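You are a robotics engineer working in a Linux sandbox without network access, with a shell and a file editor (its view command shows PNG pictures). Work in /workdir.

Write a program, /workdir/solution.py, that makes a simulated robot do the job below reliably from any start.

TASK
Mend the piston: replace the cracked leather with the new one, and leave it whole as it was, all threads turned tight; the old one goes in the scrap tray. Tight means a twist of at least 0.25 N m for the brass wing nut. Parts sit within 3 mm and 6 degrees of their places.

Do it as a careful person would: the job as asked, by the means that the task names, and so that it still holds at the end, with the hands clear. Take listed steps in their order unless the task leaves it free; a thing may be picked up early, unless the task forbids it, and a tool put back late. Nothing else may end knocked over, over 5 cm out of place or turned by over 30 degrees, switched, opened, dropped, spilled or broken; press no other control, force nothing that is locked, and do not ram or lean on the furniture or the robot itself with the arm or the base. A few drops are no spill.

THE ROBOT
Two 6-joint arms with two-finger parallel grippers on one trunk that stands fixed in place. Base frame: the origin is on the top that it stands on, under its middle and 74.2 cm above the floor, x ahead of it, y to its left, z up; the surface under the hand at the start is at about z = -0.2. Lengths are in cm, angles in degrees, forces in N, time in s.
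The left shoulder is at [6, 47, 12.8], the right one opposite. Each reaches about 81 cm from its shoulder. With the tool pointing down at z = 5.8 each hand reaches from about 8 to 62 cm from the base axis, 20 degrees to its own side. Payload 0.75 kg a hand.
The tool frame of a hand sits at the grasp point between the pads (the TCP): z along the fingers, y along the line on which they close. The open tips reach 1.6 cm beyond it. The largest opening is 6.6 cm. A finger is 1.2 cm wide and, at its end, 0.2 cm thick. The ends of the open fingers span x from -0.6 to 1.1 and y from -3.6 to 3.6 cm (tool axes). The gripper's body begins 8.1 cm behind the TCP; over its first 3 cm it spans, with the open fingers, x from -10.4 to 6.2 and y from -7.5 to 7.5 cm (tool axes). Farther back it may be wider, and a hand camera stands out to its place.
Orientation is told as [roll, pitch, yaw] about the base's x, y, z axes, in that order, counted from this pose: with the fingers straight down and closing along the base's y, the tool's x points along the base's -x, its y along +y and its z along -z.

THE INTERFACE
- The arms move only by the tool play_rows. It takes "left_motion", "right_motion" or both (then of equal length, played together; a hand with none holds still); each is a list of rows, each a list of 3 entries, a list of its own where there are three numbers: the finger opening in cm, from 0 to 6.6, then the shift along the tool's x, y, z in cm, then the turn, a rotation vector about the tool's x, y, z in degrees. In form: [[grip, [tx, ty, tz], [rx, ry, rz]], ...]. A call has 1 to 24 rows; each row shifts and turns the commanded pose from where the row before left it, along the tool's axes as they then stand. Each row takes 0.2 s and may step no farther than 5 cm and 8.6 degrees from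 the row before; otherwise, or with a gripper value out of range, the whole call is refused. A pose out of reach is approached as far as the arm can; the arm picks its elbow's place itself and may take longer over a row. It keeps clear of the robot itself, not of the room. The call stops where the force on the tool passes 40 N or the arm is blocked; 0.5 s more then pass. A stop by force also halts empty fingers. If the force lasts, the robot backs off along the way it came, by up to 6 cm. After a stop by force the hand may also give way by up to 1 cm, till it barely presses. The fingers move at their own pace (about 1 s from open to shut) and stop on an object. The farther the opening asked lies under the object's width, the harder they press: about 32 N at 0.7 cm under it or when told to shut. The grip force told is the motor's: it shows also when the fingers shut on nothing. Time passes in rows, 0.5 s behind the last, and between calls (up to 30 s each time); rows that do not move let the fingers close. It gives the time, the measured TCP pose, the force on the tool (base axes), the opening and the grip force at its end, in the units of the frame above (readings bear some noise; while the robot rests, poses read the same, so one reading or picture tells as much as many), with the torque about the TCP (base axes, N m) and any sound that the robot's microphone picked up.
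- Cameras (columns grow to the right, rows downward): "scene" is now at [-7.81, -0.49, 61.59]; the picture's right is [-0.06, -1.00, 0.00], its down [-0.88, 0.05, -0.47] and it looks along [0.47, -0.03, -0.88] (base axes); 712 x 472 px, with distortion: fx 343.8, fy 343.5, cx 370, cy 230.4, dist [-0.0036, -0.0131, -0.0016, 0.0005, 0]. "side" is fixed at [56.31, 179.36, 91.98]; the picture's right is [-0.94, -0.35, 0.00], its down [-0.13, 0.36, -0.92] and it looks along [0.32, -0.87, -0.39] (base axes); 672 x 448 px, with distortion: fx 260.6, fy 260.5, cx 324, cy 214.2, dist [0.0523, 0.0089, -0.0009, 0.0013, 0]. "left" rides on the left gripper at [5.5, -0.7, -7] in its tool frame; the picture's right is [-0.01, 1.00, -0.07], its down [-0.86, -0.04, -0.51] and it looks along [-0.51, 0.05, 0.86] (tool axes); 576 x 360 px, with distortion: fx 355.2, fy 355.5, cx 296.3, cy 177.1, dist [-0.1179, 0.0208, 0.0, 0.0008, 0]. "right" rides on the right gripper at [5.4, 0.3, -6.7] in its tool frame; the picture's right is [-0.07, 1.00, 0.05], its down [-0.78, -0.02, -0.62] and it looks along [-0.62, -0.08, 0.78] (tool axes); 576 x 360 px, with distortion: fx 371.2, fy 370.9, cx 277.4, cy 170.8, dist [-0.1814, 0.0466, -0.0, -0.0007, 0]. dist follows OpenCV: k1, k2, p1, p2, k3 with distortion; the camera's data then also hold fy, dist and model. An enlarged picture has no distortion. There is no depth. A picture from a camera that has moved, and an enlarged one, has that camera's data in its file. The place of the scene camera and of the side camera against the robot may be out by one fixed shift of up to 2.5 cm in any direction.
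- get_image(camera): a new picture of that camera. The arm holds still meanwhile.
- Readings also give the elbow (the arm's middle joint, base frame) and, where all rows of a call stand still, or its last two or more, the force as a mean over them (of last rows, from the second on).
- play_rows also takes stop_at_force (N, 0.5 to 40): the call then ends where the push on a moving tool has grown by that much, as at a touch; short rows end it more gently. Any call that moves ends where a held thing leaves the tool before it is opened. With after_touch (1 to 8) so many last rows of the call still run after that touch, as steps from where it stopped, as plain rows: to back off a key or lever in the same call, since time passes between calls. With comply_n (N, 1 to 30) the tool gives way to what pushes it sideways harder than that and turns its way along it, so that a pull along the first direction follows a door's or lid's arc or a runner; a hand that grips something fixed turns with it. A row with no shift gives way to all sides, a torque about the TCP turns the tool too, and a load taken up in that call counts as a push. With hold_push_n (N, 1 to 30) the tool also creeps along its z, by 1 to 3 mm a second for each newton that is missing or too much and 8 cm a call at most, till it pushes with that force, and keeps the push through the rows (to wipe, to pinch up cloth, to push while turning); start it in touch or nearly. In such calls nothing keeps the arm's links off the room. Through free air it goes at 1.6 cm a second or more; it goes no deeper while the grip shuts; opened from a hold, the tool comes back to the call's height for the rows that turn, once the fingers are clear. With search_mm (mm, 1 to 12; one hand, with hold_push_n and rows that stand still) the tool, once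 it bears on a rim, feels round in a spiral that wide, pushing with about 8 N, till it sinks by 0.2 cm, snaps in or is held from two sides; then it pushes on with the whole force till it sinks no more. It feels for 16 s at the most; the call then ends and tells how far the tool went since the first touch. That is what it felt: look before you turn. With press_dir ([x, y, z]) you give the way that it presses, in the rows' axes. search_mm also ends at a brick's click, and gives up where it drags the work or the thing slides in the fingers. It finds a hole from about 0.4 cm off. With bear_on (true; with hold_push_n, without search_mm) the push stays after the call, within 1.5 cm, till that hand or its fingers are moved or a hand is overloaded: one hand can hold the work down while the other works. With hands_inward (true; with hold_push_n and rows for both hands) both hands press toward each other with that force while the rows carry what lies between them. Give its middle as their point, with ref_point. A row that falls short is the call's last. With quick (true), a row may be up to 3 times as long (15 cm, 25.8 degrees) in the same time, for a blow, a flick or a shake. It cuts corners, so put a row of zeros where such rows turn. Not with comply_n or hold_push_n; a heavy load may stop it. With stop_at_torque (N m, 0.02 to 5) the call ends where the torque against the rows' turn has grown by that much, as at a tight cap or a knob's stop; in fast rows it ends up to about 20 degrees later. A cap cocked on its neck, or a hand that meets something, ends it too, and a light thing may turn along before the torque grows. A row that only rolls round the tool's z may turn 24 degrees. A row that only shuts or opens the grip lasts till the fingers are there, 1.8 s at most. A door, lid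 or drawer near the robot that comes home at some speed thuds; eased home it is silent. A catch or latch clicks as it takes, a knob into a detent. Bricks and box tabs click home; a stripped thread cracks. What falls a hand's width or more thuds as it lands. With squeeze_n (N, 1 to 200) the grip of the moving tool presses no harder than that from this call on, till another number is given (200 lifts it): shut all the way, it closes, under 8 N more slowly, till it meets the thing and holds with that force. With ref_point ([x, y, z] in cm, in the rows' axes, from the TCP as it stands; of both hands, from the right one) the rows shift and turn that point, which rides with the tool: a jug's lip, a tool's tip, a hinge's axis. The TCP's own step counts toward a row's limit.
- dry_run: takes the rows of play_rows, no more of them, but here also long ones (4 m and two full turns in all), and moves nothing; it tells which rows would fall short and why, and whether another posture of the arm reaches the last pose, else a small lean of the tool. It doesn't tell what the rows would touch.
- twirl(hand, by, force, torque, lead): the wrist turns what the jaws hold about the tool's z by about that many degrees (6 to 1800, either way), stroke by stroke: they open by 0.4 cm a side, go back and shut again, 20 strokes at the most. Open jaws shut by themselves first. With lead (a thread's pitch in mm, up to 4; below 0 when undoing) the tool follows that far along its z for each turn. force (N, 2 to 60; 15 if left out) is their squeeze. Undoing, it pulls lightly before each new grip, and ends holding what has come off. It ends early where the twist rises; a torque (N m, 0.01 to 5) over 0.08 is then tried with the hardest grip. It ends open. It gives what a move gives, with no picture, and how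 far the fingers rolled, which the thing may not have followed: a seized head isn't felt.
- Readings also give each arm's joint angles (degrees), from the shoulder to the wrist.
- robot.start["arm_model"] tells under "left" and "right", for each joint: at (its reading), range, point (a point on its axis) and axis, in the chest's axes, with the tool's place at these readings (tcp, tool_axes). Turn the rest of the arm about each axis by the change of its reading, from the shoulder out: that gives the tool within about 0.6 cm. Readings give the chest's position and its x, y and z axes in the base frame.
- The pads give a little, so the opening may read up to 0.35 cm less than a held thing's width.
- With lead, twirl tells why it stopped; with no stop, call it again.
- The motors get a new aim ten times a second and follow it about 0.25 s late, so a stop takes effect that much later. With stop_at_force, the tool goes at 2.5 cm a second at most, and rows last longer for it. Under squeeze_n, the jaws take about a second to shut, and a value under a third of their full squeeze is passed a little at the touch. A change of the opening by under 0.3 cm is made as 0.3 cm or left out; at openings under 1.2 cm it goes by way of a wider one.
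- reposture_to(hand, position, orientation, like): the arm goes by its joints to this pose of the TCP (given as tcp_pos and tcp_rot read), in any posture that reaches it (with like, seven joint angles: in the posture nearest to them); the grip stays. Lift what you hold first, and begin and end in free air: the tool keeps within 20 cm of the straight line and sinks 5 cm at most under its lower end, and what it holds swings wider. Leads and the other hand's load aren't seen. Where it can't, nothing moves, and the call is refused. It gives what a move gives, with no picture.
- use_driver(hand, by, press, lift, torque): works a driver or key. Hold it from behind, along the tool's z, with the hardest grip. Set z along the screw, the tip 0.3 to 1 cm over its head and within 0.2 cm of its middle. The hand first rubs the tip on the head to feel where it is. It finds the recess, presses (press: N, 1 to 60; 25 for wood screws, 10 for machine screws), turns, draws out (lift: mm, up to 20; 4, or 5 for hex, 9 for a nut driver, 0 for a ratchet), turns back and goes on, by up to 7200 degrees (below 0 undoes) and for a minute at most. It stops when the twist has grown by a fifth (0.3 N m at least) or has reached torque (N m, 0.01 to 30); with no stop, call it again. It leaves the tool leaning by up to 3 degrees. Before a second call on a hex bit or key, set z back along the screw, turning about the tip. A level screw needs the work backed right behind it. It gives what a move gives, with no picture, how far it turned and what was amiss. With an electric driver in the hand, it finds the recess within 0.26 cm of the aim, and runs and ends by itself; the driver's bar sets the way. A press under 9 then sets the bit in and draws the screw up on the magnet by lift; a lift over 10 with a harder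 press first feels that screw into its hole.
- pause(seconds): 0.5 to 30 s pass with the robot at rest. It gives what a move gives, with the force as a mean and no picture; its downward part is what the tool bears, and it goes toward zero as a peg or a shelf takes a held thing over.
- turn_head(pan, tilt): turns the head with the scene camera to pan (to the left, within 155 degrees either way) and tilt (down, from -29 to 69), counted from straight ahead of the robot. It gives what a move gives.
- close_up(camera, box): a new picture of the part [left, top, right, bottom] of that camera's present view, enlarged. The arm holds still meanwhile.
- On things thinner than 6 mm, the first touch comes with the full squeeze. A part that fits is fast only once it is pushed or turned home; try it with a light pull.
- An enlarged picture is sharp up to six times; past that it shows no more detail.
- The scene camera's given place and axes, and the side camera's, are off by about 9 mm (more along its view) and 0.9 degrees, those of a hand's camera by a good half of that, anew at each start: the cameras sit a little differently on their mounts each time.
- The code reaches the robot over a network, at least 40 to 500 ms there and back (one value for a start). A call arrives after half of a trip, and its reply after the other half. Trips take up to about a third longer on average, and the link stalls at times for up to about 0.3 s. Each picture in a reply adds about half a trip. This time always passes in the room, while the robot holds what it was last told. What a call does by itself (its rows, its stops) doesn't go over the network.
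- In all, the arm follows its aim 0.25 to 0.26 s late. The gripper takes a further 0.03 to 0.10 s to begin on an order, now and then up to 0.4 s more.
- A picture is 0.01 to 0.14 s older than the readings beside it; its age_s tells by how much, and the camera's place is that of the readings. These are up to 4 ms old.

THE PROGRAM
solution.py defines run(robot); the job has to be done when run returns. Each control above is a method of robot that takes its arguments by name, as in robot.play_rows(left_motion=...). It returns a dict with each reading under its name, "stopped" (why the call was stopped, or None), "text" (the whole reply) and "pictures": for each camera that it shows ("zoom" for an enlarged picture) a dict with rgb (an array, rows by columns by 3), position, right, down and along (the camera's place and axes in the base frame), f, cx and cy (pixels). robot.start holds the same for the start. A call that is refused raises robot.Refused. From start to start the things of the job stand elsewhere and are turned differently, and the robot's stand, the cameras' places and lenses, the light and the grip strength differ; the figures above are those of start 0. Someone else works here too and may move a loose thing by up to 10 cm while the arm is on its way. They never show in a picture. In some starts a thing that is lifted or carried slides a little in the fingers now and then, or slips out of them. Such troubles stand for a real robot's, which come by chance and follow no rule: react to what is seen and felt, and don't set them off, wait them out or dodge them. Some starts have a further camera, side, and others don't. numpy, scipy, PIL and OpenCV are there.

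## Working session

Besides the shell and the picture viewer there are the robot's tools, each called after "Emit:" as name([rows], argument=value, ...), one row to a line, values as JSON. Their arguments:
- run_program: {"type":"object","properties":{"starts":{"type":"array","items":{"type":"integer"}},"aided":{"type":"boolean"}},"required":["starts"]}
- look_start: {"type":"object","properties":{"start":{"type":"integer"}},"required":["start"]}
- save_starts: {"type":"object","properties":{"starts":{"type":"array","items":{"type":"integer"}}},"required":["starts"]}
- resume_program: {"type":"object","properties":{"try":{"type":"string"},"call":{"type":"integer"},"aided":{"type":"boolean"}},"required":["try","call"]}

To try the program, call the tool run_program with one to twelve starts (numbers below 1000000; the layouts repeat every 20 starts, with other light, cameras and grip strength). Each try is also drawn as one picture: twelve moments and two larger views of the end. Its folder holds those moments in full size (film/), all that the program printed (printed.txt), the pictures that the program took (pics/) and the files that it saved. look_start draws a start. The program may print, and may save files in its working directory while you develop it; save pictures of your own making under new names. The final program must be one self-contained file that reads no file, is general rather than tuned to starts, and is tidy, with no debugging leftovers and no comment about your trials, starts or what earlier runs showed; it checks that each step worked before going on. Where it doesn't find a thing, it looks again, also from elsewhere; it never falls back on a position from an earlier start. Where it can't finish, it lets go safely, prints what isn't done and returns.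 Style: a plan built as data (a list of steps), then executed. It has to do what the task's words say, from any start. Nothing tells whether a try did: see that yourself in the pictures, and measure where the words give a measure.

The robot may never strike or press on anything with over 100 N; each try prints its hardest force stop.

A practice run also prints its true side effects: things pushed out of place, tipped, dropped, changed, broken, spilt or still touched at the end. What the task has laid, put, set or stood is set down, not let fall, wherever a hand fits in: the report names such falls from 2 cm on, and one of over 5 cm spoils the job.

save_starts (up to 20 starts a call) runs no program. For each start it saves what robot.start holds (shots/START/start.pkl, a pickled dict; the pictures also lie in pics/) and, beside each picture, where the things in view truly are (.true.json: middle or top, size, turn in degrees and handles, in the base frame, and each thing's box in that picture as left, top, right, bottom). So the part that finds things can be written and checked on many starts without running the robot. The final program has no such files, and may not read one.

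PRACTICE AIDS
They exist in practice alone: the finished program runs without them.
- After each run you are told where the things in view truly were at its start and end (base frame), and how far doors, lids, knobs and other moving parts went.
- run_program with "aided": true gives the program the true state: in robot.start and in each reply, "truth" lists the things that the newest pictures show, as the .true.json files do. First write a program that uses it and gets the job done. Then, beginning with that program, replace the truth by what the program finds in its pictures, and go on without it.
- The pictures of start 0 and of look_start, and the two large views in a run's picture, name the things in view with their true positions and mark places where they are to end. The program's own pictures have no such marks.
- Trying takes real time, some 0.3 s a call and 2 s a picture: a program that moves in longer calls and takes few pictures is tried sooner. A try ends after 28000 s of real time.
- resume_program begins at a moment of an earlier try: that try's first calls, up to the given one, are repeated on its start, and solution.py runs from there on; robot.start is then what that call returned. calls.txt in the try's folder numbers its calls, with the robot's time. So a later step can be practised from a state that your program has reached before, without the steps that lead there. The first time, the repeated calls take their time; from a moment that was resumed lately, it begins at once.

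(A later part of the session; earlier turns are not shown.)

```bash
cd /workdir && cat src/a_geometry.py src/b_vision.py src/c_shapes.py
```

```text
from contextlib import suppress
from dataclasses import dataclass
from functools import cache
from itertools import product
from operator import itemgetter

import cv2
import numpy as np
from scipy import ndimage
from scipy.optimize import least_squares
from scipy.spatial.transform import Rotation

# ---------------------------------------------------------------- poses
# Lengths are in cm, angles in degrees; a pose is a 4 x 4 matrix.

UP = np.array([0.0, 0.0, 1.0])
TOOL_DOWN = np.diag([-1.0, 1.0, -1.0])
norm = np.linalg.norm
first = itemgetter(0)


def unit(v):
    return v / np.maximum(norm(v, axis=-1, keepdims=True), 1e-12)


def rot(vector):
    return cv2.Rodrigues(np.radians(np.asarray(vector, float)))[0]


def rot_z(angle):
    return rot([0, 0, angle])


def rotvec(matrix):
    return Rotation.from_matrix(matrix).as_rotvec(degrees=True)


def pose(position=(0, 0, 0), axes=np.eye(3)):
    result = np.eye(4)
    result[:3, :3], result[:3, 3] = axes, position
    return result


def inverse(frame):
    return np.linalg.inv(frame)


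def apply(frame, points):
    return np.asarray(points, float) @ frame[:3, :3].T + frame[:3, 3]


def scaled(frame, size):
    return frame @ np.diag([size, size, size, 1.0])


def rigid(frame):
    """The pose without its stretch."""
    return pose(frame[:3, 3], Rotation.from_matrix(unit(frame[:3, :3].T).T).as_matrix())


def on_axis(frame):
    """The pose reduced to its height and its turn about z."""
    return pose(frame[2, 3] * UP, rot_z(bearing(frame[:3, 0])))


def shifted(frame, shift):
    return pose(frame[:3, 3] + shift, frame[:3, :3])


def twisted(frame, twist):
    """The pose moved by a shift and a rotation vector along its own axes,
    and stretched along them by the three shares that may follow."""
    return frame @ pose(twist[:3], rot(twist[3:6]) * (1 + np.r_[twist[6:], 0, 0, 0][:3]))


def twist_between(start, end):
    step = inverse(start) @ end
    return np.r_[step[:3, 3], rotvec(step[:3, :3])]


def wrap(angle, period=360.0):
    return (angle + period / 2) % period - period / 2


def bearing(vector):
    return np.degrees(np.arctan2(vector[1], vector[0]))


def heading(angle):
    angle = np.radians(angle)
    return np.stack([np.cos(angle), np.sin(angle), np.zeros_like(angle)], -1)


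def angle_between(a, b):
    return np.degrees(np.arccos(np.clip(unit(a) @ unit(b), -1, 1)))


def swing(a, b):
    """The least rotation that takes direction a to direction b."""
    return rot(unit(np.cross(a, b)) * angle_between(a, b))


# ---------------------------------------------------------------- solids
# A solid gives points on the edges that a camera may see, with their
# directions, and tells which points it hides from a camera.

class Lathe:
    """A solid of revolution, given by its closed outline of (radius, height)."""

    def __init__(self, *outline, spacing=0.2):
        self.outline = np.array(outline, float)
        self.steps = np.roll(self.outline, -1, 0) - self.outline
        points, tangents = [], []
        for radius, height in self.outline:
            if radius > 0:
                count = max(20, int(2 * np.pi * round(radius, 1) / spacing))
                angles = np.arange(count) * 360 / count
                points.append(radius * heading(angles) + height * UP)
                tangents.append(heading(angles + 90))
        self.rims = np.vstack(points), np.vstack(tangents)
        self.flanks = np.array([
            [*(corner + step * share), step[0] / step[1]]
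            for corner, step in zip(self.outline, self.steps) if abs(step[1]) > 0.25
            for share in np.linspace(0.2, 0.8, max(2, int(abs(round(step[1], 1)) / spacing)))])

    def edges(self, eye):
        radius, height, slope = self.flanks.T
        cosine = (radius + slope * (eye[2] - height)) / max(norm(eye[:2]), 1e-6)
        seen = abs(cosine) < 0.98
        points, tangents = [self.rims[0]], [self.rims[1]]
        for side in (1, -1):
            out = heading(bearing(eye) + side * np.degrees(np.arccos(cosine[seen])))
            points.append(out * radius[seen, None] + height[seen, None] * UP)
            tangents.append(unit(out * slope[seen, None] + UP))
        return np.vstack(points), np.vstack(tangents)

    def hides(self, points, eye):
        ray = unit(eye - points)
        climb = np.where(abs(ray[:, 2:]) < 1e-5, 1e-5, ray[:, 2:])
        start = (self.outline[:, 1] - points[:, 2:]) / climb
        rate = self.steps[:, 1] / climb
        pp = (points[:, :2] ** 2).sum(1)[:, None]
        pr = (points[:, :2] * ray[:, :2]).sum(1)[:, None]
        rr = (ray[:, :2] ** 2).sum(1)[:, None]
        radius, growth = self.outline[:, 0], self.steps[:, 0]
        a = rr * rate ** 2 - growth ** 2 + 1e-12
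        b = pr * rate + rr * start * rate - radius * growth
        square = b * b - a * (pp + 2 * pr * start + rr * start ** 2 - radius ** 2)
        hidden = np.zeros(len(points), bool)
        for sign in (1, -1):
            share = (-b + sign * np.sqrt(np.maximum(square, 0))) / a
            hidden |= ((square > 0) & (share > 0) & (share < 1)
                       & (start + share * rate > 0.04)).any(1)
        return hidden


class Prism:
    """A convex solid between two polygons with matching corners."""

    def __init__(self, front, back, spacing=0.35):
        front, back = np.array(front, float), np.array(back, float)
        after = np.roll(np.arange(len(front)), -1)
        points, tangents = [], []
        for a, b in zip(np.vstack([front, back, front]),
                        np.vstack([front[after], back[after], back])):
            count = max(1, int(round(norm(b - a), 1) / spacing))
            points.append(a + np.outer((np.arange(count) + 1) / (count + 1), b - a))
            tangents.append(np.tile(unit(b - a), (count, 1)))
        self.rims = np.vstack(points), np.vstack(tangents)
        self.corners = np.vstack([front, back])
        anchors = np.vstack([front, front[:1], back[:1]])
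        normals = unit(np.vstack([np.cross(front[after] - front, back - front)] + [
            np.cross(face[1] - face[0], face[2] - face[0]) for face in (front, back)]))
        outward = np.sign(((anchors - self.corners.mean(0)) * normals).sum(1))
        self.normals = normals * outward[:, None]
        self.offsets = (anchors * self.normals).sum(1)

    def edges(self, eye):
        return self.rims

    def distance(self, points):
        """No more than the distance of the nearest of the points; below zero inside."""
        return (points @ self.normals.T - self.offsets).max(1).min()

    def hides(self, points, eye):
        towards = unit(eye - points) @ self.normals.T + 1e-9
        reach = (self.offsets - 0.005 - points @ self.normals.T) / towards
        enter = np.where(towards < 0, reach, 0).max(1)
        return np.where(towards > 0, reach, np.inf).min(1) > np.maximum(enter, 0)


def block(x, y, z):
    """A box, given by its three ranges."""
    floor = [(x[0], y[0]), (x[1], y[0]), (x[1], y[1]), (x[0], y[1])]
    return Prism(*([(*corner, height) for corner in floor] for height in z))


@cache
def drum(radius, bottom, top, slant=0):
    """A many-sided prism round a cylinder, whose top may be shifted along x."""
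    corners = 1.02 * radius * heading(np.arange(0, 360, 22.5))
    return Prism(corners + [0, 0, bottom], corners + [slant, 0, top], spacing=9)


def visible_edges(bodies, screens=()):
    """The edge points of bodies, each (solids, pose in the camera), that neither they
    nor the screens hide: points and directions in each body's frame, and its index."""
    everything = [(solids, inverse(frame)) for solids, frame in (*bodies, *screens)]
    found = [(*solid.edges(everything[index][1][:3, 3]), index)
             for index, (solids, _) in enumerate(bodies) for solid in solids]
    points = np.vstack([f[0] for f in found])
    tangents = np.vstack([f[1] for f in found])
    owner = np.concatenate([np.full(len(f[0]), f[2]) for f in found])
    in_camera = np.vstack([apply(bodies[f[2]][1], f[0]) for f in found])
    seen = np.flatnonzero(in_camera[:, 2] > 0.7 * norm(in_camera[:, :2], axis=1) + 0.5)
    for solids, back in everything:
        for solid in solids:
            seen = seen[~solid.hides(apply(back, in_camera[seen]), back[:3, 3])]
    return points[seen], tangents[seen], owner[seen]


# ---------------------------------------------------------------- pictures

class View:
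    """A picture with its camera's data."""

    def __init__(self, picture, correction=np.eye(4)):
        self.rgb = np.ascontiguousarray(picture["rgb"], np.uint8)
        self.height, self.width = self.rgb.shape[:2]
        axes = np.array([picture[name] for name in ("right", "down", "along")], float).T
        self.told = pose(picture["position"], Rotation.from_matrix(axes).as_matrix())
        self.frame = correction @ self.told
        self.focal = np.array([picture["f"], picture.get("fy") or picture["f"]], float)
        self.centre = np.array([picture["cx"], picture["cy"]], float) - 0.5
        self.dist = np.zeros(5) if picture.get("dist") is None else np.array(picture["dist"], float)
        self.tone = cv2.GaussianBlur(np.log(self.rgb.astype(np.float32) + 25), (0, 0), 0.8)
        self.covered = np.zeros((self.height, self.width), np.uint8)

    def project(self, points):
        """Pixels of points given in the camera's frame."""
        flat = points[..., :2] / np.maximum(points[..., 2:], 0.1)
        k1, k2, p1, p2, k3 = self.dist
        x, y = flat[..., :1], flat[..., 1:]
        rr = np.minimum(x * x + y * y, 2.0)
        skew = np.concatenate([2 * p1 * x * y + p2 * (rr + 2 * x * x),
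                               2 * p2 * x * y + p1 * (rr + 2 * y * y)], -1)
        return self.centre + self.focal * (flat * (1 + rr * (k1 + rr * (k2 + rr * k3))) + skew)

    def rays(self, pixels):
        """Directions, in the camera's frame, in which the pixels look."""
        pixels = np.asarray(pixels, float)
        rays = np.concatenate([(pixels - self.centre) / self.focal,
                               np.ones_like(pixels[..., :1])], -1)
        for _ in range(12):
            rays[..., :2] += (pixels - self.project(rays)) / self.focal
        return unit(rays)

    def pixels(self, points):
        """Pixels of points given in the base frame."""
        return self.project(apply(inverse(self.frame), points))

    def cover(self, bodies):
        """Marks what lies behind these convex bodies as out of sight."""
        for solids, frame in moved(inverse(self.frame), bodies):
            for solid in solids:
                points = apply(frame, np.vstack([solid.corners, solid.rims[0]]))
                if points[:, 2].max() > 0.5:
                    hull = cv2.convexHull(self.project(points[points[:, 2] > 0.5]).round().astype(np.int32))
                    cv2.fillConvexPoly(self.covered, hull, 1)
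                    cv2.polylines(self.covered, [hull], True, 1, 6)

    def shows(self, pixels, border=3):
        x, y = np.round(np.moveaxis(pixels, -1, 0)).astype(int)
        inside = (x >= border) & (y >= border) & (x < self.width - border) & (y < self.height - border)
        return inside & (self.covered[y.clip(0, self.height - 1), x.clip(0, self.width - 1)] == 0)

    def sample(self, image, pixels):
        return cv2.remap(image, pixels.astype(np.float32), None, cv2.INTER_LINEAR,
                         borderMode=cv2.BORDER_REPLICATE)

    def outline(self, bodies, screens=()):
        """Visible edge points of the bodies, their owners, pixels and normals in the picture."""
        points, tangents, owner = visible_edges(bodies, screens)
        pixels = self.project(placed(bodies, points, owner))
        along = self.project(placed(bodies, points + 0.01 * tangents, owner)) - pixels
        keep = self.shows(pixels)
        return points[keep], owner[keep], pixels[keep], unit(along[keep, ::-1] * [1, -1])

    def edge_strength(self, pixels, normals, reach):
        """How clearly (0 to 1) an edge crosses each normal, at offsets along it."""
        offsets = np.arange(-reach - 1, reach + 1.1, 0.5)
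        line = pixels[:, None] + offsets[:, None] * normals[:, None]
        aside = normals[:, None, ::-1] * [1.2, -1.2]
        left, middle, right = (self.sample(self.tone, line + k * aside) for k in (-1, 0, 1))
        mean = (left + middle + right) / 3
        across = norm(mean[:, 2:] - mean[:, :-2], axis=2)
        askew = norm(right - left, axis=2)[:, 2:-2] / 2.4
        before, here, after = across[:, :-2], across[:, 1:-1], across[:, 2:]
        peak = (here >= before) & (here > after)
        where = offsets[2:-2] + peak * 0.25 * (after - before) / np.maximum(2 * here - before - after, 1e-6)
        return where, peak * here ** 2 / (here ** 2 + 0.06 ** 2 + 6 * askew ** 2)

    def support(self, bodies, screens=(), slack=1.0):
        """For each body, how well (0 to 1) the picture shows its edges, and how many are in sight."""
        _, owner, pixels, normals = self.outline(bodies, screens)
        counts = np.bincount(owner, minlength=len(bodies))
        if not len(owner):
            return np.zeros(len(bodies)), counts
        where, strength = self.edge_strength(pixels, normals, np.ceil(3 * slack))
        found = (strength * np.exp(-0.5 * (where / slack) ** 2)).max(1)
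        return np.bincount(owner, found, len(bodies)) / np.maximum(counts, 8), counts


def placed(bodies, points, owner):
    frames = np.array([frame for _, frame in bodies])[owner]
    return np.einsum("nij,nj->ni", frames[:, :3, :3], points) + frames[:, :3, 3]


def fit_edges(views, arrange, spread, start=None, slacks=(3, 2.5, 2, 1.5, 1.2, 1, 0.8, 0.8)):
    """Adjusts parameters till the bodies' edges lie on the edges in the pictures.

    arrange(parameters) gives (bodies, screens) for each view. The parameters are expected
    within about spread of zero. Gives them and their covariance."""
    spread = np.asarray(spread, float)
    values = np.zeros(len(spread)) if start is None else np.array(start, float)
    for slack in slacks:
        layout = arrange(values)
        nudged = [arrange(values + nudge) for nudge in np.diag(spread * 1e-3)]
        slopes, wheres, strengths = [], [], []
        for index, (view, (bodies, screens)) in enumerate(zip(views, layout)):
            points, owner, pixels, normals = view.outline(bodies, screens)
            if len(points):
                where, strength = view.edge_strength(pixels, normals, np.ceil(3 * slack + 1))
                wheres.append(where)
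                strengths.append(strength)
                slopes.append(np.stack([
                    ((view.project(placed(other[index][0], points, owner)) - pixels) * normals).sum(1)
                    for other in nudged], 1) * 1e3)
        if not slopes:
            return values, np.diag(spread ** 2)
        slope, where, strength = np.vstack(slopes), np.vstack(wheres), np.vstack(strengths)
        step = np.zeros(len(spread))
        for _ in range(6):
            match = strength ** 2 * np.exp(-0.5 * ((where - (slope @ step)[:, None]) / slack) ** 2)
            total = match.sum(1)
            aim = (match * where).sum(1) / (total + 1e-9)
            weight = total / (total + 0.1) / (1.5 * slack) ** 2
            normal = slope.T @ (slope * weight[:, None]) + np.eye(len(spread))
            step = np.linalg.solve(normal, slope.T @ (weight * aim) - values / spread)
        values = values + step * spread
    return values, np.linalg.inv(normal) * np.outer(spread, spread)


class EdgeSearch:
    """Slides an outline over a picture to find where it matches the edges."""
    BINS = 12

    def __init__(self, view, blur=3):
        self.view = view
        dx, dy = (cv2.Sobel(view.tone, cv2.CV_32F, *order) / 8 for order in ((1, 0), (0, 1)))
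        xx, xy, yy = (dx * dx).sum(2), (dx * dy).sum(2), (dy * dy).sum(2)
        self.maps = []
        for c, s, _ in heading(np.arange(self.BINS) * 180 / self.BINS):
            across = c * c * xx + 2 * c * s * xy + s * s * yy
            clear = (across / (across + 0.05 ** 2 + 10 * (xx + yy - across))).astype(np.float32)
            clear[view.covered > 0] = 0
            clear = cv2.dilate(clear, cv2.getStructuringElement(cv2.MORPH_ELLIPSE, (blur, blur)))
            self.maps.append(clear)
        clutter = np.mean(self.maps, 0)
        self.maps = [cv2.GaussianBlur(clear - 0.7 * clutter, (0, 0), blur / 4) for clear in self.maps]

    def scores(self, pixels, normals, reach):
        """The match for every shift of up to reach pixels, as rows by columns."""
        side = 2 * reach + 1
        total = np.zeros((side, side), np.float32)
        bins = np.round(bearing(normals.T) * self.BINS / 180).astype(int) % self.BINS
        for (x, y), index in zip(np.round(pixels).astype(int) - reach, bins):
            patch = self.maps[index][max(y, 0):max(y + side, 0), max(x, 0):max(x + side, 0)]
            top, left = max(-y, 0), max(-x, 0)
            total[top:top + patch.shape[0], left:left + patch.shape[1]] += patch
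        return total / max(len(pixels), 20)

    def best(self, bodies, reach, screens=()):
        """The best match within reach: its score and the camera's turn that brings it about."""
        points, tangents, owner = visible_edges(bodies, screens)
        if len(points) < 10:
            return 0.0, np.eye(4)
        points, tangents, owner = (a[::1 + len(a) // 400] for a in (points, tangents, owner))
        pixels = self.view.project(placed(bodies, points, owner))
        along = self.view.project(placed(bodies, points + 0.01 * tangents, owner)) - pixels
        scores = self.scores(pixels, along[:, ::-1] * [1, -1], reach)
        shift = np.array(np.unravel_index(scores.argmax(), scores.shape))[::-1] - reach
        middle = np.clip(pixels.mean(0), 0, [self.view.width, self.view.height])
        return scores.max(), pose(axes=swing(*self.view.rays([middle, middle + shift])))


def locate(view, model, guesses, spread, reach, screens=()):
    """Finds a thing, made of (solids, pose in its frame), near one of the guessed poses; it may
    lie up to reach pixels off in its own xy plane. Gives the picture's support and the pose."""
    to_camera = inverse(view.frame)
    screens = moved(to_camera, screens)
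    search, matches = EdgeSearch(view, 5), []
    for guess in guesses:
        guess = to_camera @ guess
        score, turn = search.best(moved(guess, model), reach, screens)
        ray, normal = apply(turn, guess[:3, 3]), guess[:3, 2]
        depth = np.clip((guess[:3, 3] @ normal) / (ray @ normal), 0.6, 1.6)
        matches.append((score, pose(ray * depth, guess[:3, :3])))
    fits = []
    for _, guess in sorted(matches, key=first)[-2:]:
        twist, _ = fit_edges([view], lambda t: [(moved(twisted(guess, t), model), screens)], spread)
        found = twisted(guess, twist)
        support, counts = view.support(moved(found, model), screens)
        fits.append((support @ counts / max(counts.sum(), 30), view.frame @ found))
    snap(view, moved(to_camera @ max(fits, key=first)[1], model), screens, max(fits, key=first)[0])  #dev
    return max(fits, key=first)


def moved(frame, bodies):
    return [(solids, frame @ own) for solids, own in bodies]


# ---------------------------------------------------------------- shapes
# The piston's shapes are nominal; their common size factor is measured.

BORE = 0.54
ROD_TOP = 15.6
BOTH_SIDES = (1, -1)


@dataclass(frozen=True)
class Section:
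    """A place at which a part can be gripped."""
    radius: float
    height: float  # of the fingertips over the part's underside


@dataclass(frozen=True, eq=False)
class Part:
    """A part of the piston. Its frame sits in the middle of its underside, z up."""
    name: str
    solids: list
    seat: float        # height of its underside on the piston
    height: float
    widest: Section
    grip: Section
    other_faces: list  # (tilt, spin) with which it can lie, other than upright
    period: int = 0    # the turn after which it looks the same; 0 if it is plain round

    @property
    def radius(self):
        return self.widest.radius

    @property
    def turns(self):
        """The turns about z that are worth trying in a search."""
        return range(0, self.period or 1, 12)


def ring(*outside):
    return [Lathe((BORE, 0), *outside, (BORE, outside[-1][1]))]


def wing(side):
    outline = [(0.8, 0), (2.3, 1.19), (2.54, 1.9), (2.09, 2.5), (1.42, 2.31), (0.8, 1.26)]
    return Prism(*([(side * x, y, z) for x, z in outline] for y in (-0.22, 0.22)), spacing=0.2)


def port(angle):
    corners = 0.28 * heading(np.arange(0.0, 360, 45)) + 1.355 * heading(angle)
    return Prism(corners + 2.2 * UP, corners + 2.4 * UP)


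def stand():
    """The bolted foot with its clamp, and the rod with its flange."""
    hexagon = heading(np.arange(30.0, 360, 60))
    solids = [block((-5.1, 5.1), (-3.5, 3.5), (0, 0.58)),
              Lathe((0, 3.94), (0.8, 3.94), (0.8, 6.78), (2.5, 6.78), (2.5, 7.5), (0.5, 7.5),
                    (0.5, ROD_TOP - 0.2), (0.4, ROD_TOP), (0, ROD_TOP))]
    for y in BOTH_SIDES:
        solids.append(block((-3.48, 3.48), (0.2 * y, 2.16 * y), (0.58, 3.94)))
        for x in BOTH_SIDES:
            solids.append(Prism(*(0.58 * hexagon + [4.28 * x, 2.645 * y, z]
                                  for z in (0.58, 0.95)), spacing=0.25))
            solids.append(Prism(*(0.66 * hexagon[:, [0, 2, 1]] + [2.24 * x, out * y, 2.32]
                                  for out in (2.16, 2.71)), spacing=0.25))
    return solids


STAND = stand()
CUP = ring((2.68, 0), (2.8, 1.6), (2.5, 1.6), (2.44, 0.42))
PORTS = [port(angle) for angle in np.arange(0.0, 360, 60)]
OLD_LEATHER, NEW_LEATHER = (
    Part(name, CUP, seat=7.5, height=1.6, widest=Section(2.8, 0.9), grip=Section(2.79, 0.55),
         other_faces=[(20, 0), (86, 0), (180, 0)])
    for name in ("cracked leather", "new leather"))
FOLLOWER = Part("brass follower", ring((2.2, 0), (2.2, 0.86), (1.88, 0.86), (1.88, 2.4)) + PORTS,
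                seat=7.9, height=2.4, widest=Section(2.2, 0.6), grip=Section(1.9, 1.65),
                other_faces=[(102, 0), (180, 0)], period=60)
VALVE = Part("red rubber valve", ring((2.13, 0), (2.13, 0.43), (1.09, 0.43), (1.09, 1.3)),
             seat=10.3, height=1.3, widest=Section(2.13, 0.5), grip=Section(1.09, 0.55),
             other_faces=[(20, 0), (90, 0), (180, 0)])
GUARD = Part("steel valve guard", ring((1.1, 0), (1.1, 0.51), (2.09, 0.51), (2.09, 1.4)),
             seat=11.6, height=1.4, widest=Section(2.09, 0.9), grip=Section(2.09, 0.55),
             other_faces=[(90, 0), (180, 0)])
SPACER = Part("white spacer", ring((1.14, 0), (1.14, 1.1)),
              seat=13.0, height=1.1, widest=Section(1.14, 0.4), grip=Section(1.14, 0.28),
              other_faces=[(90, 0)])
NUT = Part("brass wing nut", ring((1.05, 0), (0.89, 1.34)) + [wing(side) for side in BOTH_SIDES],
           seat=14.1, height=2.5, widest=Section(2.55, 1.9), grip=Section(0.97, 0.3),
           other_faces=[(85, 0), (124, 0)], period=180)
LEATHERS = [OLD_LEATHER, NEW_LEATHER]
PARTS = [*LEATHERS, FOLLOWER, VALVE, GUARD, SPACER, NUT]


def finger(side, back):
    """A finger of a shut hand in the tool's frame, from its tip to z = back."""
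    sections = []
    for z in (1.6, back):
        x0, x1, y0, y1 = [-0.15, 0.845, 0, 0.152] + (1.6 - z) * np.array([-0.352, 0.199, 0.096, 0.444])
        sections.append([(x0, side * y0, z), (x1, side * y0, z), (x1, side * y1, z), (x0, side * y1, z)])
    solid = Prism(*sections, spacing=0.08)
    solid.rims = tuple(rim[solid.rims[0][:, 2] > back + 0.01] for rim in solid.rims)
    return solid


OPEN = 6.6
PAD = np.array([0.35, 0, 1.6])
FINGER_ENDS = [[finger(side, -1.5)] for side in BOTH_SIDES]
FINGERS = [[finger(side, -6), block((0, 3.1), (0.4 * side, 2.8 * side), (-6, -3.2))]
           for side in BOTH_SIDES]


def finger_bodies(pair, tool, width):
    return [(solids, tool @ pose([0, side * width / 2, 0])) for solids, side in zip(pair, BOTH_SIDES)]


def lattice(xs, ys, zs):
    return np.array(list(product(xs, ys, zs)), float)


def grid(x, y, zs):
    """Points at most 1.5 cm apart over the ranges of x and y, at the heights zs."""
    return lattice(*(np.linspace(a, b, 2 + int(abs(b - a) / 1.5)) for a, b in (x, y)), zs)


GRIPPER_BODY = np.vstack([grid((-3.5, 3), (-7.5, 7.5), (-8.1, -13)),
                          grid((-10.8, -5), (-2.3, 2.3), (-9, -12, -15)),
                          grid((4.5, 7), (-1.8, 1.8), (-6.3, -10)),
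                          lattice((-4, 4), (-4, 4), (-17, -23))])


def hand_points(width):
    """Points on the outside of a hand, in the tool's frame."""
    sections = [((-0.2, 0.9), 0.2, 1.6), ((-0.7, 1.2), 0.9, 0), ((-1.3, 1.5), 1.6, -1.5),
                ((-2, 3.1), 2.8, -3.8), ((-3, 3.1), 2.8, -6)]
    one_finger = np.vstack([grid(x, (width / 2, width / 2 + thick), [z]) for x, thick, z in sections])
    return np.vstack([GRIPPER_BODY, one_finger, one_finger * [1, -1, 1]])
```

```bash
cd /workdir && cat src/d_arm.py src/e_bench.py src/f_hands.py
```

```text
# ---------------------------------------------------------------- arms

class Trouble(Exception):
    """A step did not work."""


class Halted(Trouble):
    """The robot stopped a move."""


def rot_y(angle):
    return rot([0, angle, 0])


def tool_axes(azimuth, lean=0.0):
    """Fingers down, their tips leaning toward the azimuth; the camera looks that way too."""
    return rot_z(azimuth) @ rot_y(-lean) @ TOOL_DOWN


def eased(count):
    """Shares of the way for a move of count full rows that starts and ends gently."""
    steps = np.r_[0.5, np.ones(max(0, int(np.ceil(count)) - 1)), 0.5, 0.15, 0.04]
    return np.cumsum(steps) / steps.sum()


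class Arm:
    """An arm with its hand and camera. Its poses are where the tool truly is: the readings
    are corrected by joint offsets, and the commands lead each joint by its friction."""
    STRETCH = np.array([0.005, 0.013, 0.008, 0, 0.006, 0])
    # A joint's lead, by term: constant, reach, direction, direction times reach.
    LEAD = np.array([[0, 0, 0.15, 0], [0, -1.25, 0.5, 0.65], [-0.4, 0, 0.45, 0],
                     [0, 0, 0.15, 0], [0, 0, 0.2, 0], [0, 0, 0.3, 0]])
    SCATTER = np.array([0.1, 0.17, 0.26, 0.12, 0.2, 0.16])

    def __init__(self, robot, name):
        self.robot, self.name = robot, name
        start, model = robot.start, robot.start["arm_model"][name]
        chest = pose(start["chest position"], np.array(start["chest axes"]).T)
        chain = apply(chest, [*np.array(model["point"])[[1, 3, 5]], model["tcp"]])
        self.shoulder, self.lengths = chain[0], norm(np.diff(chain, axis=0), axis=1)
        self.middle = np.array([-70 * np.sign(self.shoulder[1]), 40, 60, 0, 80, 0])
        self.offsets = np.zeros(6)
        self.lead = self.LEAD.copy()
        self.lead_doubt = np.array([np.eye(4) * doubt ** 2 for doubt in (0.04, 0.15, 0.12, 0.05, 0.06, 0.05)])
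        self.camera = None  # its pose on the tool
        self.aim = None     # the commanded pose; after a stop it is known only roughly
        self.halted = False
        self.opening = OPEN
        self.note(start)

    # Kinematics: waist, shoulder, elbow, forearm roll, wrist pitch, tool spin.

    def forward(self, joints):
        upper = rot_z(joints[0]) @ rot_y(joints[1])
        fore = upper @ rot_y(joints[2])
        hand = fore @ rot_z(joints[3]) @ rot_y(joints[4]) @ rot_z(joints[5])
        return pose(self.shoulder + self.lengths @ [upper[:, 2], fore[:, 2], hand[:, 2]], hand)

    def backward(self, frame):
        upper, fore, hand = self.lengths
        wrist = frame[:3, 3] - hand * frame[:3, 2] - self.shoulder
        bend = np.arccos(np.clip((wrist @ wrist - upper ** 2 - fore ** 2) / (2 * upper * fore), -1, 1))
        lift = angle_between(wrist, UP) - bearing([upper + fore * np.cos(bend), fore * np.sin(bend)])
        rest = (rot_z(bearing(wrist)) @ rot_y(lift + np.degrees(bend))).T @ frame[:3, :3]
        return np.array([bearing(wrist), lift, np.degrees(bend), bearing(rest[:, 2]),
                         angle_between(rest[:, 2], UP), bearing([-rest[2, 0], rest[2, 1]])])

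    def tool_at(self, joints, offsets=None):
        offsets = self.offsets if offsets is None else offsets
        return self.forward(joints + offsets + self.STRETCH * (joints - self.middle))

    def joints_for(self, frame):
        return self.middle + (self.backward(frame) - self.offsets - self.middle) / (1 + self.STRETCH)

    def reaches(self, frame, least_bend=16):
        waist, lift, bend, roll, pitch, spin = self.joints_for(frame)
        return (abs(waist - self.middle[0]) < 90 and -35 < lift < 80 and least_bend < bend < 150
                and abs(roll) < 80 and 15 < pitch < 122 and abs(spin) < 170)

    # Readings.

    def note(self, reply):
        def reading(name):
            return np.array(reply[f"{self.name}_{name}"], float)

        axes = Rotation.from_euler("xyz", reading("tcp_rot"), degrees=True).as_matrix() @ TOOL_DOWN
        self.joints = self.backward(pose(reading("tcp_pos"), axes))
        self.width, self.torque = float(reading("width")), reading("torque")[2]

    @property
    def tool(self):
        return self.tool_at(self.joints)

    def look(self):
        """A picture from the hand's camera, with its place and with the fingers masked."""
        view = View(self.robot.get_image(camera=self.name)["pictures"][self.name])
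        if self.camera is None:
            self.camera = self.find_mount(view)
        view.frame = self.tool @ self.camera
        view.cover(finger_bodies(FINGERS, self.tool, self.width))
        return view

    def find_mount(self, view):
        """The camera's place on the tool, from where it sees the fingers."""
        told = inverse(view.told) @ self.forward(self.joints)
        search, matches = EdgeSearch(view), []
        for depth in np.arange(-2.6, 2.61, 0.1):
            tool = shifted(told, depth * UP)
            score, turn = search.best(finger_bodies(FINGER_ENDS, tool, self.width), 60)
            seen = apply(turn, tool[:3, 3])
            matches.append((score, seen * tool[2, 3] / seen[2] - told[:3, 3]))

        def arrange(twist):
            return [(finger_bodies(FINGER_ENDS, twisted(np.eye(4), twist) @ told, self.width), ())]

        twist, _ = fit_edges([view], arrange, [0.4, 0.4, 0.7, 0.4, 0.4, 0.4],
                             np.r_[max(matches, key=first)[1], 0, 0, 0], (5, 4, 3, 2, 2, 1.5, 1, 1, 0.8, 0.8))
        trace("mount", self.name, twist, view.support(*arrange(twist)[0])[0])  #dev
        return inverse(twisted(np.eye(4), twist) @ told)

    # Moves.

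    def lead_terms(self, joints, direction):
        reach = self.lengths[:2] @ np.sin(np.radians([joints[1], joints[1] + joints[2]])) / 45
        return np.stack([np.ones(6), np.full(6, reach), direction, direction * reach], 1)

    def command(self, joints, direction):
        return self.forward(joints + (self.lead * self.lead_terms(joints, direction)).sum(1))

    def learn(self, wanted, direction):
        """Refines the lead of the joints that moved from how far they fell short (a Kalman step)."""
        terms = self.lead_terms(wanted, direction)
        for j in np.flatnonzero(direction):
            doubt = self.lead_doubt[j] + np.eye(4) * (0.05 * self.SCATTER[j]) ** 2
            gain = doubt @ terms[j] / (terms[j] @ doubt @ terms[j] + self.SCATTER[j] ** 2)
            self.lead[j] += gain * np.clip(wanted[j] - self.joints[j], -0.8, 0.8)
            self.lead_doubt[j] = doubt - np.outer(gain, terms[j] @ doubt)

    def reset_aim(self):
        """In free air: makes the commanded pose known again."""
        self.aim, self.halted = self.command(self.joints, np.zeros(6)), False
        angles = Rotation.from_matrix(self.aim[:3, :3] @ TOOL_DOWN).as_euler("xyz", degrees=True)
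        self.note(self.robot.reposture_to(hand=self.name, position=self.aim[:3, 3].tolist(),
                                          orientation=angles.tolist()))

    def row(self, twist):
        return [float(self.opening), list(map(float, twist[:3])), list(map(float, twist[3:]))]

    def rows_to(self, command, quick=False):
        whole, rows = twist_between(self.aim, command), []
        count = max(norm(whole[:3]) / 4.9, norm(whole[3:]) / (25 if quick else 8.5))
        for left in range(int(count) + 1, 0, -1):
            twist = (twist_between(self.aim, command) / left).round(2)  # as the robot rounds them
            self.aim = twisted(self.aim, twist)
            rows.append(self.row(twist))
        return rows

    def play(self, rows, **options):
        for begin in range(0, len(rows), 24):
            reply = self.robot.play_rows(**{f"{self.name}_motion": rows[begin:begin + 24]}, **options)
            self.note(reply)
            if reply["stopped"]:
                reached = self.forward(self.joints)
                on_line = shifted(self.aim, (reached - self.aim)[2, 3] * UP)
                self.aim, self.halted = reached if "measured" in reply["stopped"] else on_line, True
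                raise Halted(reply["stopped"])

    def follow(self, path, free=True, quick=False, **options):
        """Goes through the joint readings of path; free tells that it ends in free air."""
        last_stretch = path[-1] - [self.joints, *path][-5:][0]
        commands = [self.command(joints, np.clip((joints - before) / 0.02, -1, 1))
                    for before, joints in zip([self.joints, *path], path)]
        self.play([row for command in commands for row in self.rows_to(command, quick)], quick=quick, **options)
        if free: trace("   free", self.name, self.halted, *self.joints, *last_stretch, *(self.backward(self.aim) - self.joints), *(path[-1] - self.joints), len(path), quick)  #dev
        if free and (self.halted or abs(path[-1] - self.joints).max() > 1.6):
            if not self.halted: trace("off path", path[-1] - self.joints)  #dev
            self.reset_aim()
        elif free:
            self.learn(path[-1], np.sign(last_stretch) * (abs(last_stretch) > 0.08))

    def feel_to(self, goal, step=0.4, force=16):
        """Goes up or down to the goal unless something resists; tells how far it fell short."""
        way = np.sign((goal - self.tool)[2, 3])
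        leverage = np.sin(np.radians(min(self.joints[2], 90))) ** 2  # friction reads higher on a stretched arm
        for _ in range(3):
            before = self.tool
            try:
                self.follow(self.line(goal, step), free=False, stop_at_force=float(min(force / leverage, 36)))
                break
            except Halted as stop:
                gained, left = way * (self.tool - before)[2, 3], way * (goal - self.tool)[2, 3]
                if "asked" not in str(stop) or gained < 0.3 or left < 0.7:
                    break
        return way * (goal - self.tool)[2, 3]

    def rise(self, height):
        self.follow(self.line(shifted(self.tool, height * UP)))

    def line(self, goal, step=2.0):
        """The joint path that takes the tool straight to the goal."""
        start = self.tool
        whole = twist_between(start, goal)
        return [self.joints_for(twisted(start, share * whole))
                for share in eased(max(norm(whole[:3]) / step, norm(whole[3:]) / 7))]

    @staticmethod
    def sweep(start, end):
        """The joint path from one posture to another."""
        return [start + share * (end - start) for share in eased((abs(end - start) / [5, 5, 7, 7, 8, 8]).max())]

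    def settle(self, goal, across=0.08, upright=0.12):
        """Corrects the last fraction of a move in free air. Each joint that moves adds
        its scatter, so only those move that are worth it."""
        def miss(joints):
            tool = self.tool_at(joints)
            return (np.r_[apply(tool, PAD) - apply(goal, PAD), twist_between(goal, tool)[3:]]
                    / [across, across, upright, 0.8, 0.8, 1.5])

        for _ in range(12):
            now = miss(self.joints)
            if max(norm(now[:2]), *abs(now[2:])) < 1:
                break
            slopes = np.array([miss(self.joints + nudge) - now for nudge in np.eye(6)]).T
            choices = []
            for chosen in np.array(list(product((0, 1), repeat=6)))[1:]:
                change = chosen * np.linalg.lstsq(slopes * chosen, -now, rcond=1e-6)[0]
                choices.append((norm(now + slopes @ change) ** 2 + norm(slopes * chosen * self.SCATTER) ** 2 / 4, change))
            self.follow([self.joints + np.clip(min(choices, key=first)[1], -3, 3)])
        trace("   settle", _, miss(self.joints))  #dev

    def grip(self, opening, **options):
        """Takes the strain off the joints, then moves the fingers."""
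        strain = twist_between(self.aim, self.command(self.joints, np.zeros(6)))
        rows = self.rows_to(twisted(self.aim, strain * (1 if opening > self.width else 0.6)))
        self.opening = min(opening, OPEN)
        self.play(rows + [self.row(np.zeros(6))], **options)


# ---------------------------------------------------------------- the bench

PIVOT = 13.0  # the piston's frame sits this high on the rod
FOOT_HULL = [block((-5.1, 5.1), (-3.5, 3.5), (-1, 1)), block((-3.5, 3.5), (-2.7, 2.7), (0, 4)),
             drum(2.5, 4, 7.5), drum(0.5, 7.5, ROD_TOP)]
ARM_BASE = [block((-11.5, 11.5), (-12, 12), (-1, 2.5)), drum(9, 0, 17)]
HEAD_POST = [drum(6.2, -1, 3.5), drum(3.8, 0, 8), drum(2.4, 6, 45, -12)]
LEAFLET = [Prism(*([(0, y, 0), (22, y, 0), (22, y, 30)] for y in (-23, 23)))]
TRAY_SIZE = np.array([12.8, 10.7, 2.8])
TRAY_FLOOR = 0.45


def tray_walls(length, width, height):
    x, y = length / 2, width / 2
    return ([block((side * (x - 0.5), side * x), (0.9 - y, y - 0.9), (0, height)) for side in BOTH_SIDES]
            + [block((0.9 - x, x - 0.9), (side * (y - 0.5), side * y), (0, height)) for side in BOTH_SIDES])


class Bench:
    """What is known of the things on the table."""

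    def __init__(self):
        self.size = 1.0
        self.piston = None  # its pose
        self.nut = None     # the nut's pose in the piston's frame, while it is on the rod
        self.stack = [part for part in PARTS if part is not NEW_LEATHER]
        self.lying = {}     # the poses of loose parts
        self.any_face = {NEW_LEATHER}  # the parts that may not lie upright
        self.standing = {"head post": (HEAD_POST, np.eye(4))}

    @property
    def table(self):
        return 0.0 if self.piston is None else self.piston[2, 3] - PIVOT * self.size

    @property
    def foot(self):
        return (self.piston @ self.level(0))[:3, 3]

    @property
    def nut_gap(self):
        return self.nut[2, 3] - self.level(NUT.seat)[2, 3]

    @property
    def tray_floor(self):
        return apply(self.standing["tray"][1], TRAY_FLOOR * UP)

    def ground(self, point):
        """The point under this one on the table, or on the tray's floor."""
        return np.r_[point[:2], self.table + TRAY_FLOOR * self.in_tray(point)]

    def in_tray(self, point):
        return abs(apply(inverse(self.standing["tray"][1]), point)[:2]).max() < 4

    def level(self, height):
        """The pose, in the piston's frame, of the point at that nominal height on the rod."""
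        return pose((height - PIVOT) * self.size * UP)

    def shape(self, part):
        return [(part.solids, scaled(np.eye(4), self.size))]

    def resting(self, part, tilt, spin):
        """The pose in which the part lies on that face, over the origin."""
        axes = rot([tilt, 0, 0]) @ rot_z(spin)
        points = self.size * np.vstack([solid.rims[0] for solid in part.solids]) @ axes.T
        return pose(-np.r_[points[:, :2].mean(0), points[:, 2].min()], axes)

    def piston_shape(self, without=None):
        pieces = [(STAND, 0)] + [(part.solids, part.seat) for part in self.stack if part is not without]
        return [(solids, scaled(self.level(seat), self.size)) for solids, seat in pieces]

    def obstacles(self, ignore=None):
        """Convex hulls of everything that stands about, each as (solids, pose)."""
        found = [body for name, body in self.standing.items() if name != ignore]
        if self.piston is not None:
            hulls = [drum(part.radius, part.seat, part.seat + part.height)
                     for part in self.stack if part is not ignore]
            found.append((FOOT_HULL + hulls, scaled(self.piston @ self.level(0), self.size)))
        return found + [self.hull(part, place) for part, place in self.lying.items() if part is not ignore]

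    def hull(self, part, place):
        return [drum(part.radius, 0, part.height)], scaled(place, self.size)

    def over_rod(self, part):
        """Where the fingertips are while the part is on its seat, and while it is clear of the rod."""
        return [(self.piston @ self.level(height + part.grip.height))[:3, 3]
                for height in (part.seat, ROD_TOP + 1.2)]

    def over_place(self, part, point):
        """Where the fingertips are while the part stands at the point, and while it is lifted."""
        low = point + part.grip.height * self.size * UP
        return [low, low + 4 * UP]


def clearance(points, obstacles):
    return min(solid.distance(apply(inverse(frame), points)) for solids, frame in obstacles for solid in solids)


# ---------------------------------------------------------------- hands

class Hands:
    """Moves the two arms about the bench, one at a time, and keeps track of what is held."""

    def __init__(self, robot, bench):
        self.bench = bench
        self.arms = [Arm(robot, name) for name in ("left", "right")]
        self.held = self.section = None  # the part in the hand, and where it is gripped
        self.hold = None                 # its pose in the tool's frame
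        bench.standing.update({arm.name: (ARM_BASE, pose(arm.shoulder * [1, 1, 0])) for arm in self.arms})

    def nearest_first(self, point):
        return sorted(self.arms, key=lambda arm: norm(arm.shoulder - point))

    def park(self):
        azimuth = self.arm.middle[0] * 0.7
        home = pose(self.arm.shoulder + 21 * heading(azimuth) + 13 * UP, tool_axes(azimuth, 5))
        if norm((home - self.arm.tool)[:3, 3]) > 3:
            self.travel(home)

    def use(self, arm):
        if arm is not self.arm:
            self.park()
            self.arm = arm
            arm.reset_aim()

    def outside(self):
        """Points on the hand and on what it holds, in the tool's frame."""
        points = hand_points(max(self.arm.width, self.arm.opening))
        if self.held is None:
            return points
        hull = drum(self.held.radius, 0, self.held.height).corners
        return np.vstack([points, apply(scaled(self.hold, self.bench.size), [*hull, *hull * [0.5, 0.5, 1]])])

    def travel(self, goal):
        """Takes the tool to the goal, rising over whatever stands in the way."""
        arm, points, obstacles = self.arm, self.outside(), self.bench.obstacles()
        if not arm.reaches(goal, 6):
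            raise Trouble("the place is out of reach")
        if arm.halted:
            arm.reset_aim()

        def room(path):
            between = [(a + b) / 2 for a, b in zip(path, path[1:])]
            swept = np.vstack([apply(arm.tool_at(joints), points) for joints in [*path, *between]])
            return np.array([clearance(swept, [each]) for each in obstacles] + [swept[:, 2].min() - self.bench.table])

        def raised(frame, height, inward):
            frame = shifted(frame, max(height - frame[2, 3], 0) * UP)
            home = unit((arm.shoulder - frame[:3, 3]) * [1, 1, 0])
            options = (shifted(frame, back * home) for back in range(inward, inward + 16))
            return [arm.joints_for(option) for option in options if arm.reaches(option)][:1]

        start, end, routes = arm.joints, arm.joints_for(goal), []
        enough = np.minimum(room([start]), room([end])).clip(max=2.7) - 0.2
        for height, inward in ((0, 0), (8, 0), (12, 0), (17, 0), (21, 0), (24, 0), (21, 8), (27, 0), (27, 8), (35, 4)):
            via = raised(arm.tool, height, inward) + raised(goal, height, inward) if height else []
            stops = [start, *via, end]
            path = [joints for a, b in zip(stops, stops[1:]) if abs(a - b).max() > 0.01 for joints in arm.sweep(a, b)]
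            gaps = room([start, *path])
            overlap = (enough.clip(max=0) - gaps).max(initial=0)
            routes.append(((overlap, (enough - gaps).max()), path or [end]))
            if (gaps >= enough).all():
                break
        (overlap, _), path = min(routes, key=first)
        trace("  travel", goal[:3, 3], len(routes), *min(routes, key=first)[0], enough.min())  #dev
        if overlap > 0.3:
            raise Trouble("there is no free way for the hand")
        arm.follow(path)

    def look_at(self, point, back, height, lean=0, turn=0):
        """A picture of the point from the hand, which stands that far back from it and over it."""
        arm, obstacles = self.arm, self.bench.obstacles()
        azimuth = bearing(point - arm.shoulder) - turn * np.sign(arm.middle[0])
        for more in range(0, 41, 5):
            goal = pose(point - (back + more / 8) * heading(azimuth) + height * UP, tool_axes(azimuth, lean + more))
            if arm.reaches(goal, 22) and clearance(apply(goal, self.outside()), obstacles) > 2.5:
                self.travel(goal)
                return arm.look()
        return None

    def best_azimuth(self, arm, lean, part, low, high, azimuths=None):
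        """How to turn the hand whose fingertips go from high down to low, at the part: (cost, azimuth)."""
        obstacles, points, choices = self.bench.obstacles(part), hand_points(self.opening_for(part)), [(np.inf, 0)]
        straight = bearing(low - arm.shoulder)
        turns = range(-150, 151, 15) if azimuths is None else wrap(azimuths - straight)
        for turn in sorted(turns, key=abs):
            frames = [tips_at(tips, tool_axes(straight + turn, lean)) for tips in np.linspace(low, high, 7)]
            if arm.reaches(frames[0], 12) and arm.reaches(frames[-1], 12):
                room = clearance(np.vstack([apply(frame, points) for frame in frames]), obstacles)
                stretch = max(26 - arm.joints_for(frames[-1])[2], 0)
                if room > -0.3:
                    choices.append((abs(turn) / 8 + 20 * max(1.2 - room, 0) ** 2 + stretch ** 2 / 3, turn))
            if min(choices)[0] <= abs(turn) / 8:
                break
        return min(choices)[0], straight + min(choices)[1]

    def choose_grasp(self, part, station, *later, azimuths=None):
        """Turns to the arm that best suits this station and the later ones; gives its tool's axes here."""
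        choices = [(np.inf, None, 0, 0)]
        for lean, arm in product(range(0, 43, 6), self.arms):
            cost = lean * (20 if part is NUT else 1) + 10 * (arm is not self.arm)
            if cost < min(choices, key=first)[0]:
                here, azimuth = self.best_azimuth(arm, lean, part, *station, azimuths)
                cost += here + sum(self.best_azimuth(arm, lean, part, *other)[0] for other in later)
                choices.append((cost, arm, lean, azimuth))
        cost, arm, lean, azimuth = min(choices, key=first)
        if arm is None:
            raise Trouble(f"no hand can get at the {part.name}")
        trace("  grasp", arm.name, lean, azimuth - bearing(station[0] - arm.shoulder), cost)  #dev
        self.use(arm)
        arm.opening = self.opening_for(part)
        return tool_axes(azimuth, lean)

    def opening_for(self, part):
        return min(2 * part.radius * self.bench.size + 2.5, OPEN)

    def reach_for(self, part, section, place, axes, deeper=0.0):
        """Lowers the open fingers round that section of the part, and grips it."""
        arm, size = self.arm, self.bench.size
        goal = tips_at(apply(place, section.height * size * UP) - deeper * UP, axes)
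        if arm.width / 2 - section.radius * size < 0.8:
            above = shifted(goal, (part.height - section.height + 0.5) * size * UP)
            arm.follow(arm.line(above))
            arm.settle(above, upright=0.3)
        arm.follow(arm.line(goal, 1.2))
        if (arm.tool - goal)[2, 3] > 0.7:
            raise Trouble(f"something keeps the fingers off the {part.name}")
        arm.settle(goal, across=0.12)
        self.close_on(part, section, place)

    def close_on(self, part, section, place):
        """Grips the part that is at that place, and checks its width."""
        on_rod = place[2, 3] > self.bench.table + 4
        if part is FOLLOWER and on_rod:  # a jolt can wedge it in the leather
            self.arm.grip(0, squeeze_n=3)
        loose_rubber = part is VALVE and not on_rod  # a firm grip would close its hole
        self.arm.grip(0, squeeze_n=1.2 * section.radius if loose_rubber else {NUT: 30, VALVE: 15}.get(part, 20))
        trace("  gripped", part.name, self.arm.width / 2 / self.bench.size, apply(inverse(place) @ self.arm.tool, PAD), last(self.arm.name + "_grasp_force"))  #dev
        self.held, self.section, self.hold = part, section, inverse(self.arm.tool) @ place
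        self.hold[1, 3] = 0
        if not part.period:
            self.hold = self.hold @ pose(axes=rot_z(bearing(self.hold[1]) - 90))
        self.check_grip()

    def gripping(self, tolerance=0.45):
        excess = self.arm.width - 1.93 * self.section.radius * self.bench.size
        return -tolerance - 0.4 * self.section.radius * (self.held is VALVE) < excess < tolerance

    def check_grip(self):
        if not self.gripping():
            raise Trouble(f"the {self.held.name} is not in the fingers")

    def carrying(self, place, azimuth):
        """The tool's pose that puts the held part at the place, with the hand turned to the azimuth."""
        turn = azimuth + 90 - bearing(self.hold[1])
        return pose(place[:3, 3], swing(UP, place[:3, 2]) @ rot_z(turn)) @ inverse(self.hold)

    @property
    def lean(self):
        """How far the fingers lean while the held part is upright."""
        return bearing(-self.hold[[2, 0], 2])

    def release(self, opening=OPEN):
        self.held = None
        self.arm.grip(opening)

    def state(self, tag, rod=None):  #dev
        a = self.arm; p = apply(inverse(rod) @ a.tool, PAD) + PIVOT * self.bench.size * UP if rod is not None else apply(a.tool, PAD) - self.bench.table * UP  #dev
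        trace("   ", tag, p / self.bench.size, "w", a.width, "F", last(a.name + "_force"), "T", a.torque, "spin", round(a.joints[5]), "t", last("clock"))  #dev


def tips_at(point, axes):
    """The tool's pose that has the middle between the fingertips at the point."""
    return pose(point - axes @ PAD, axes)
```

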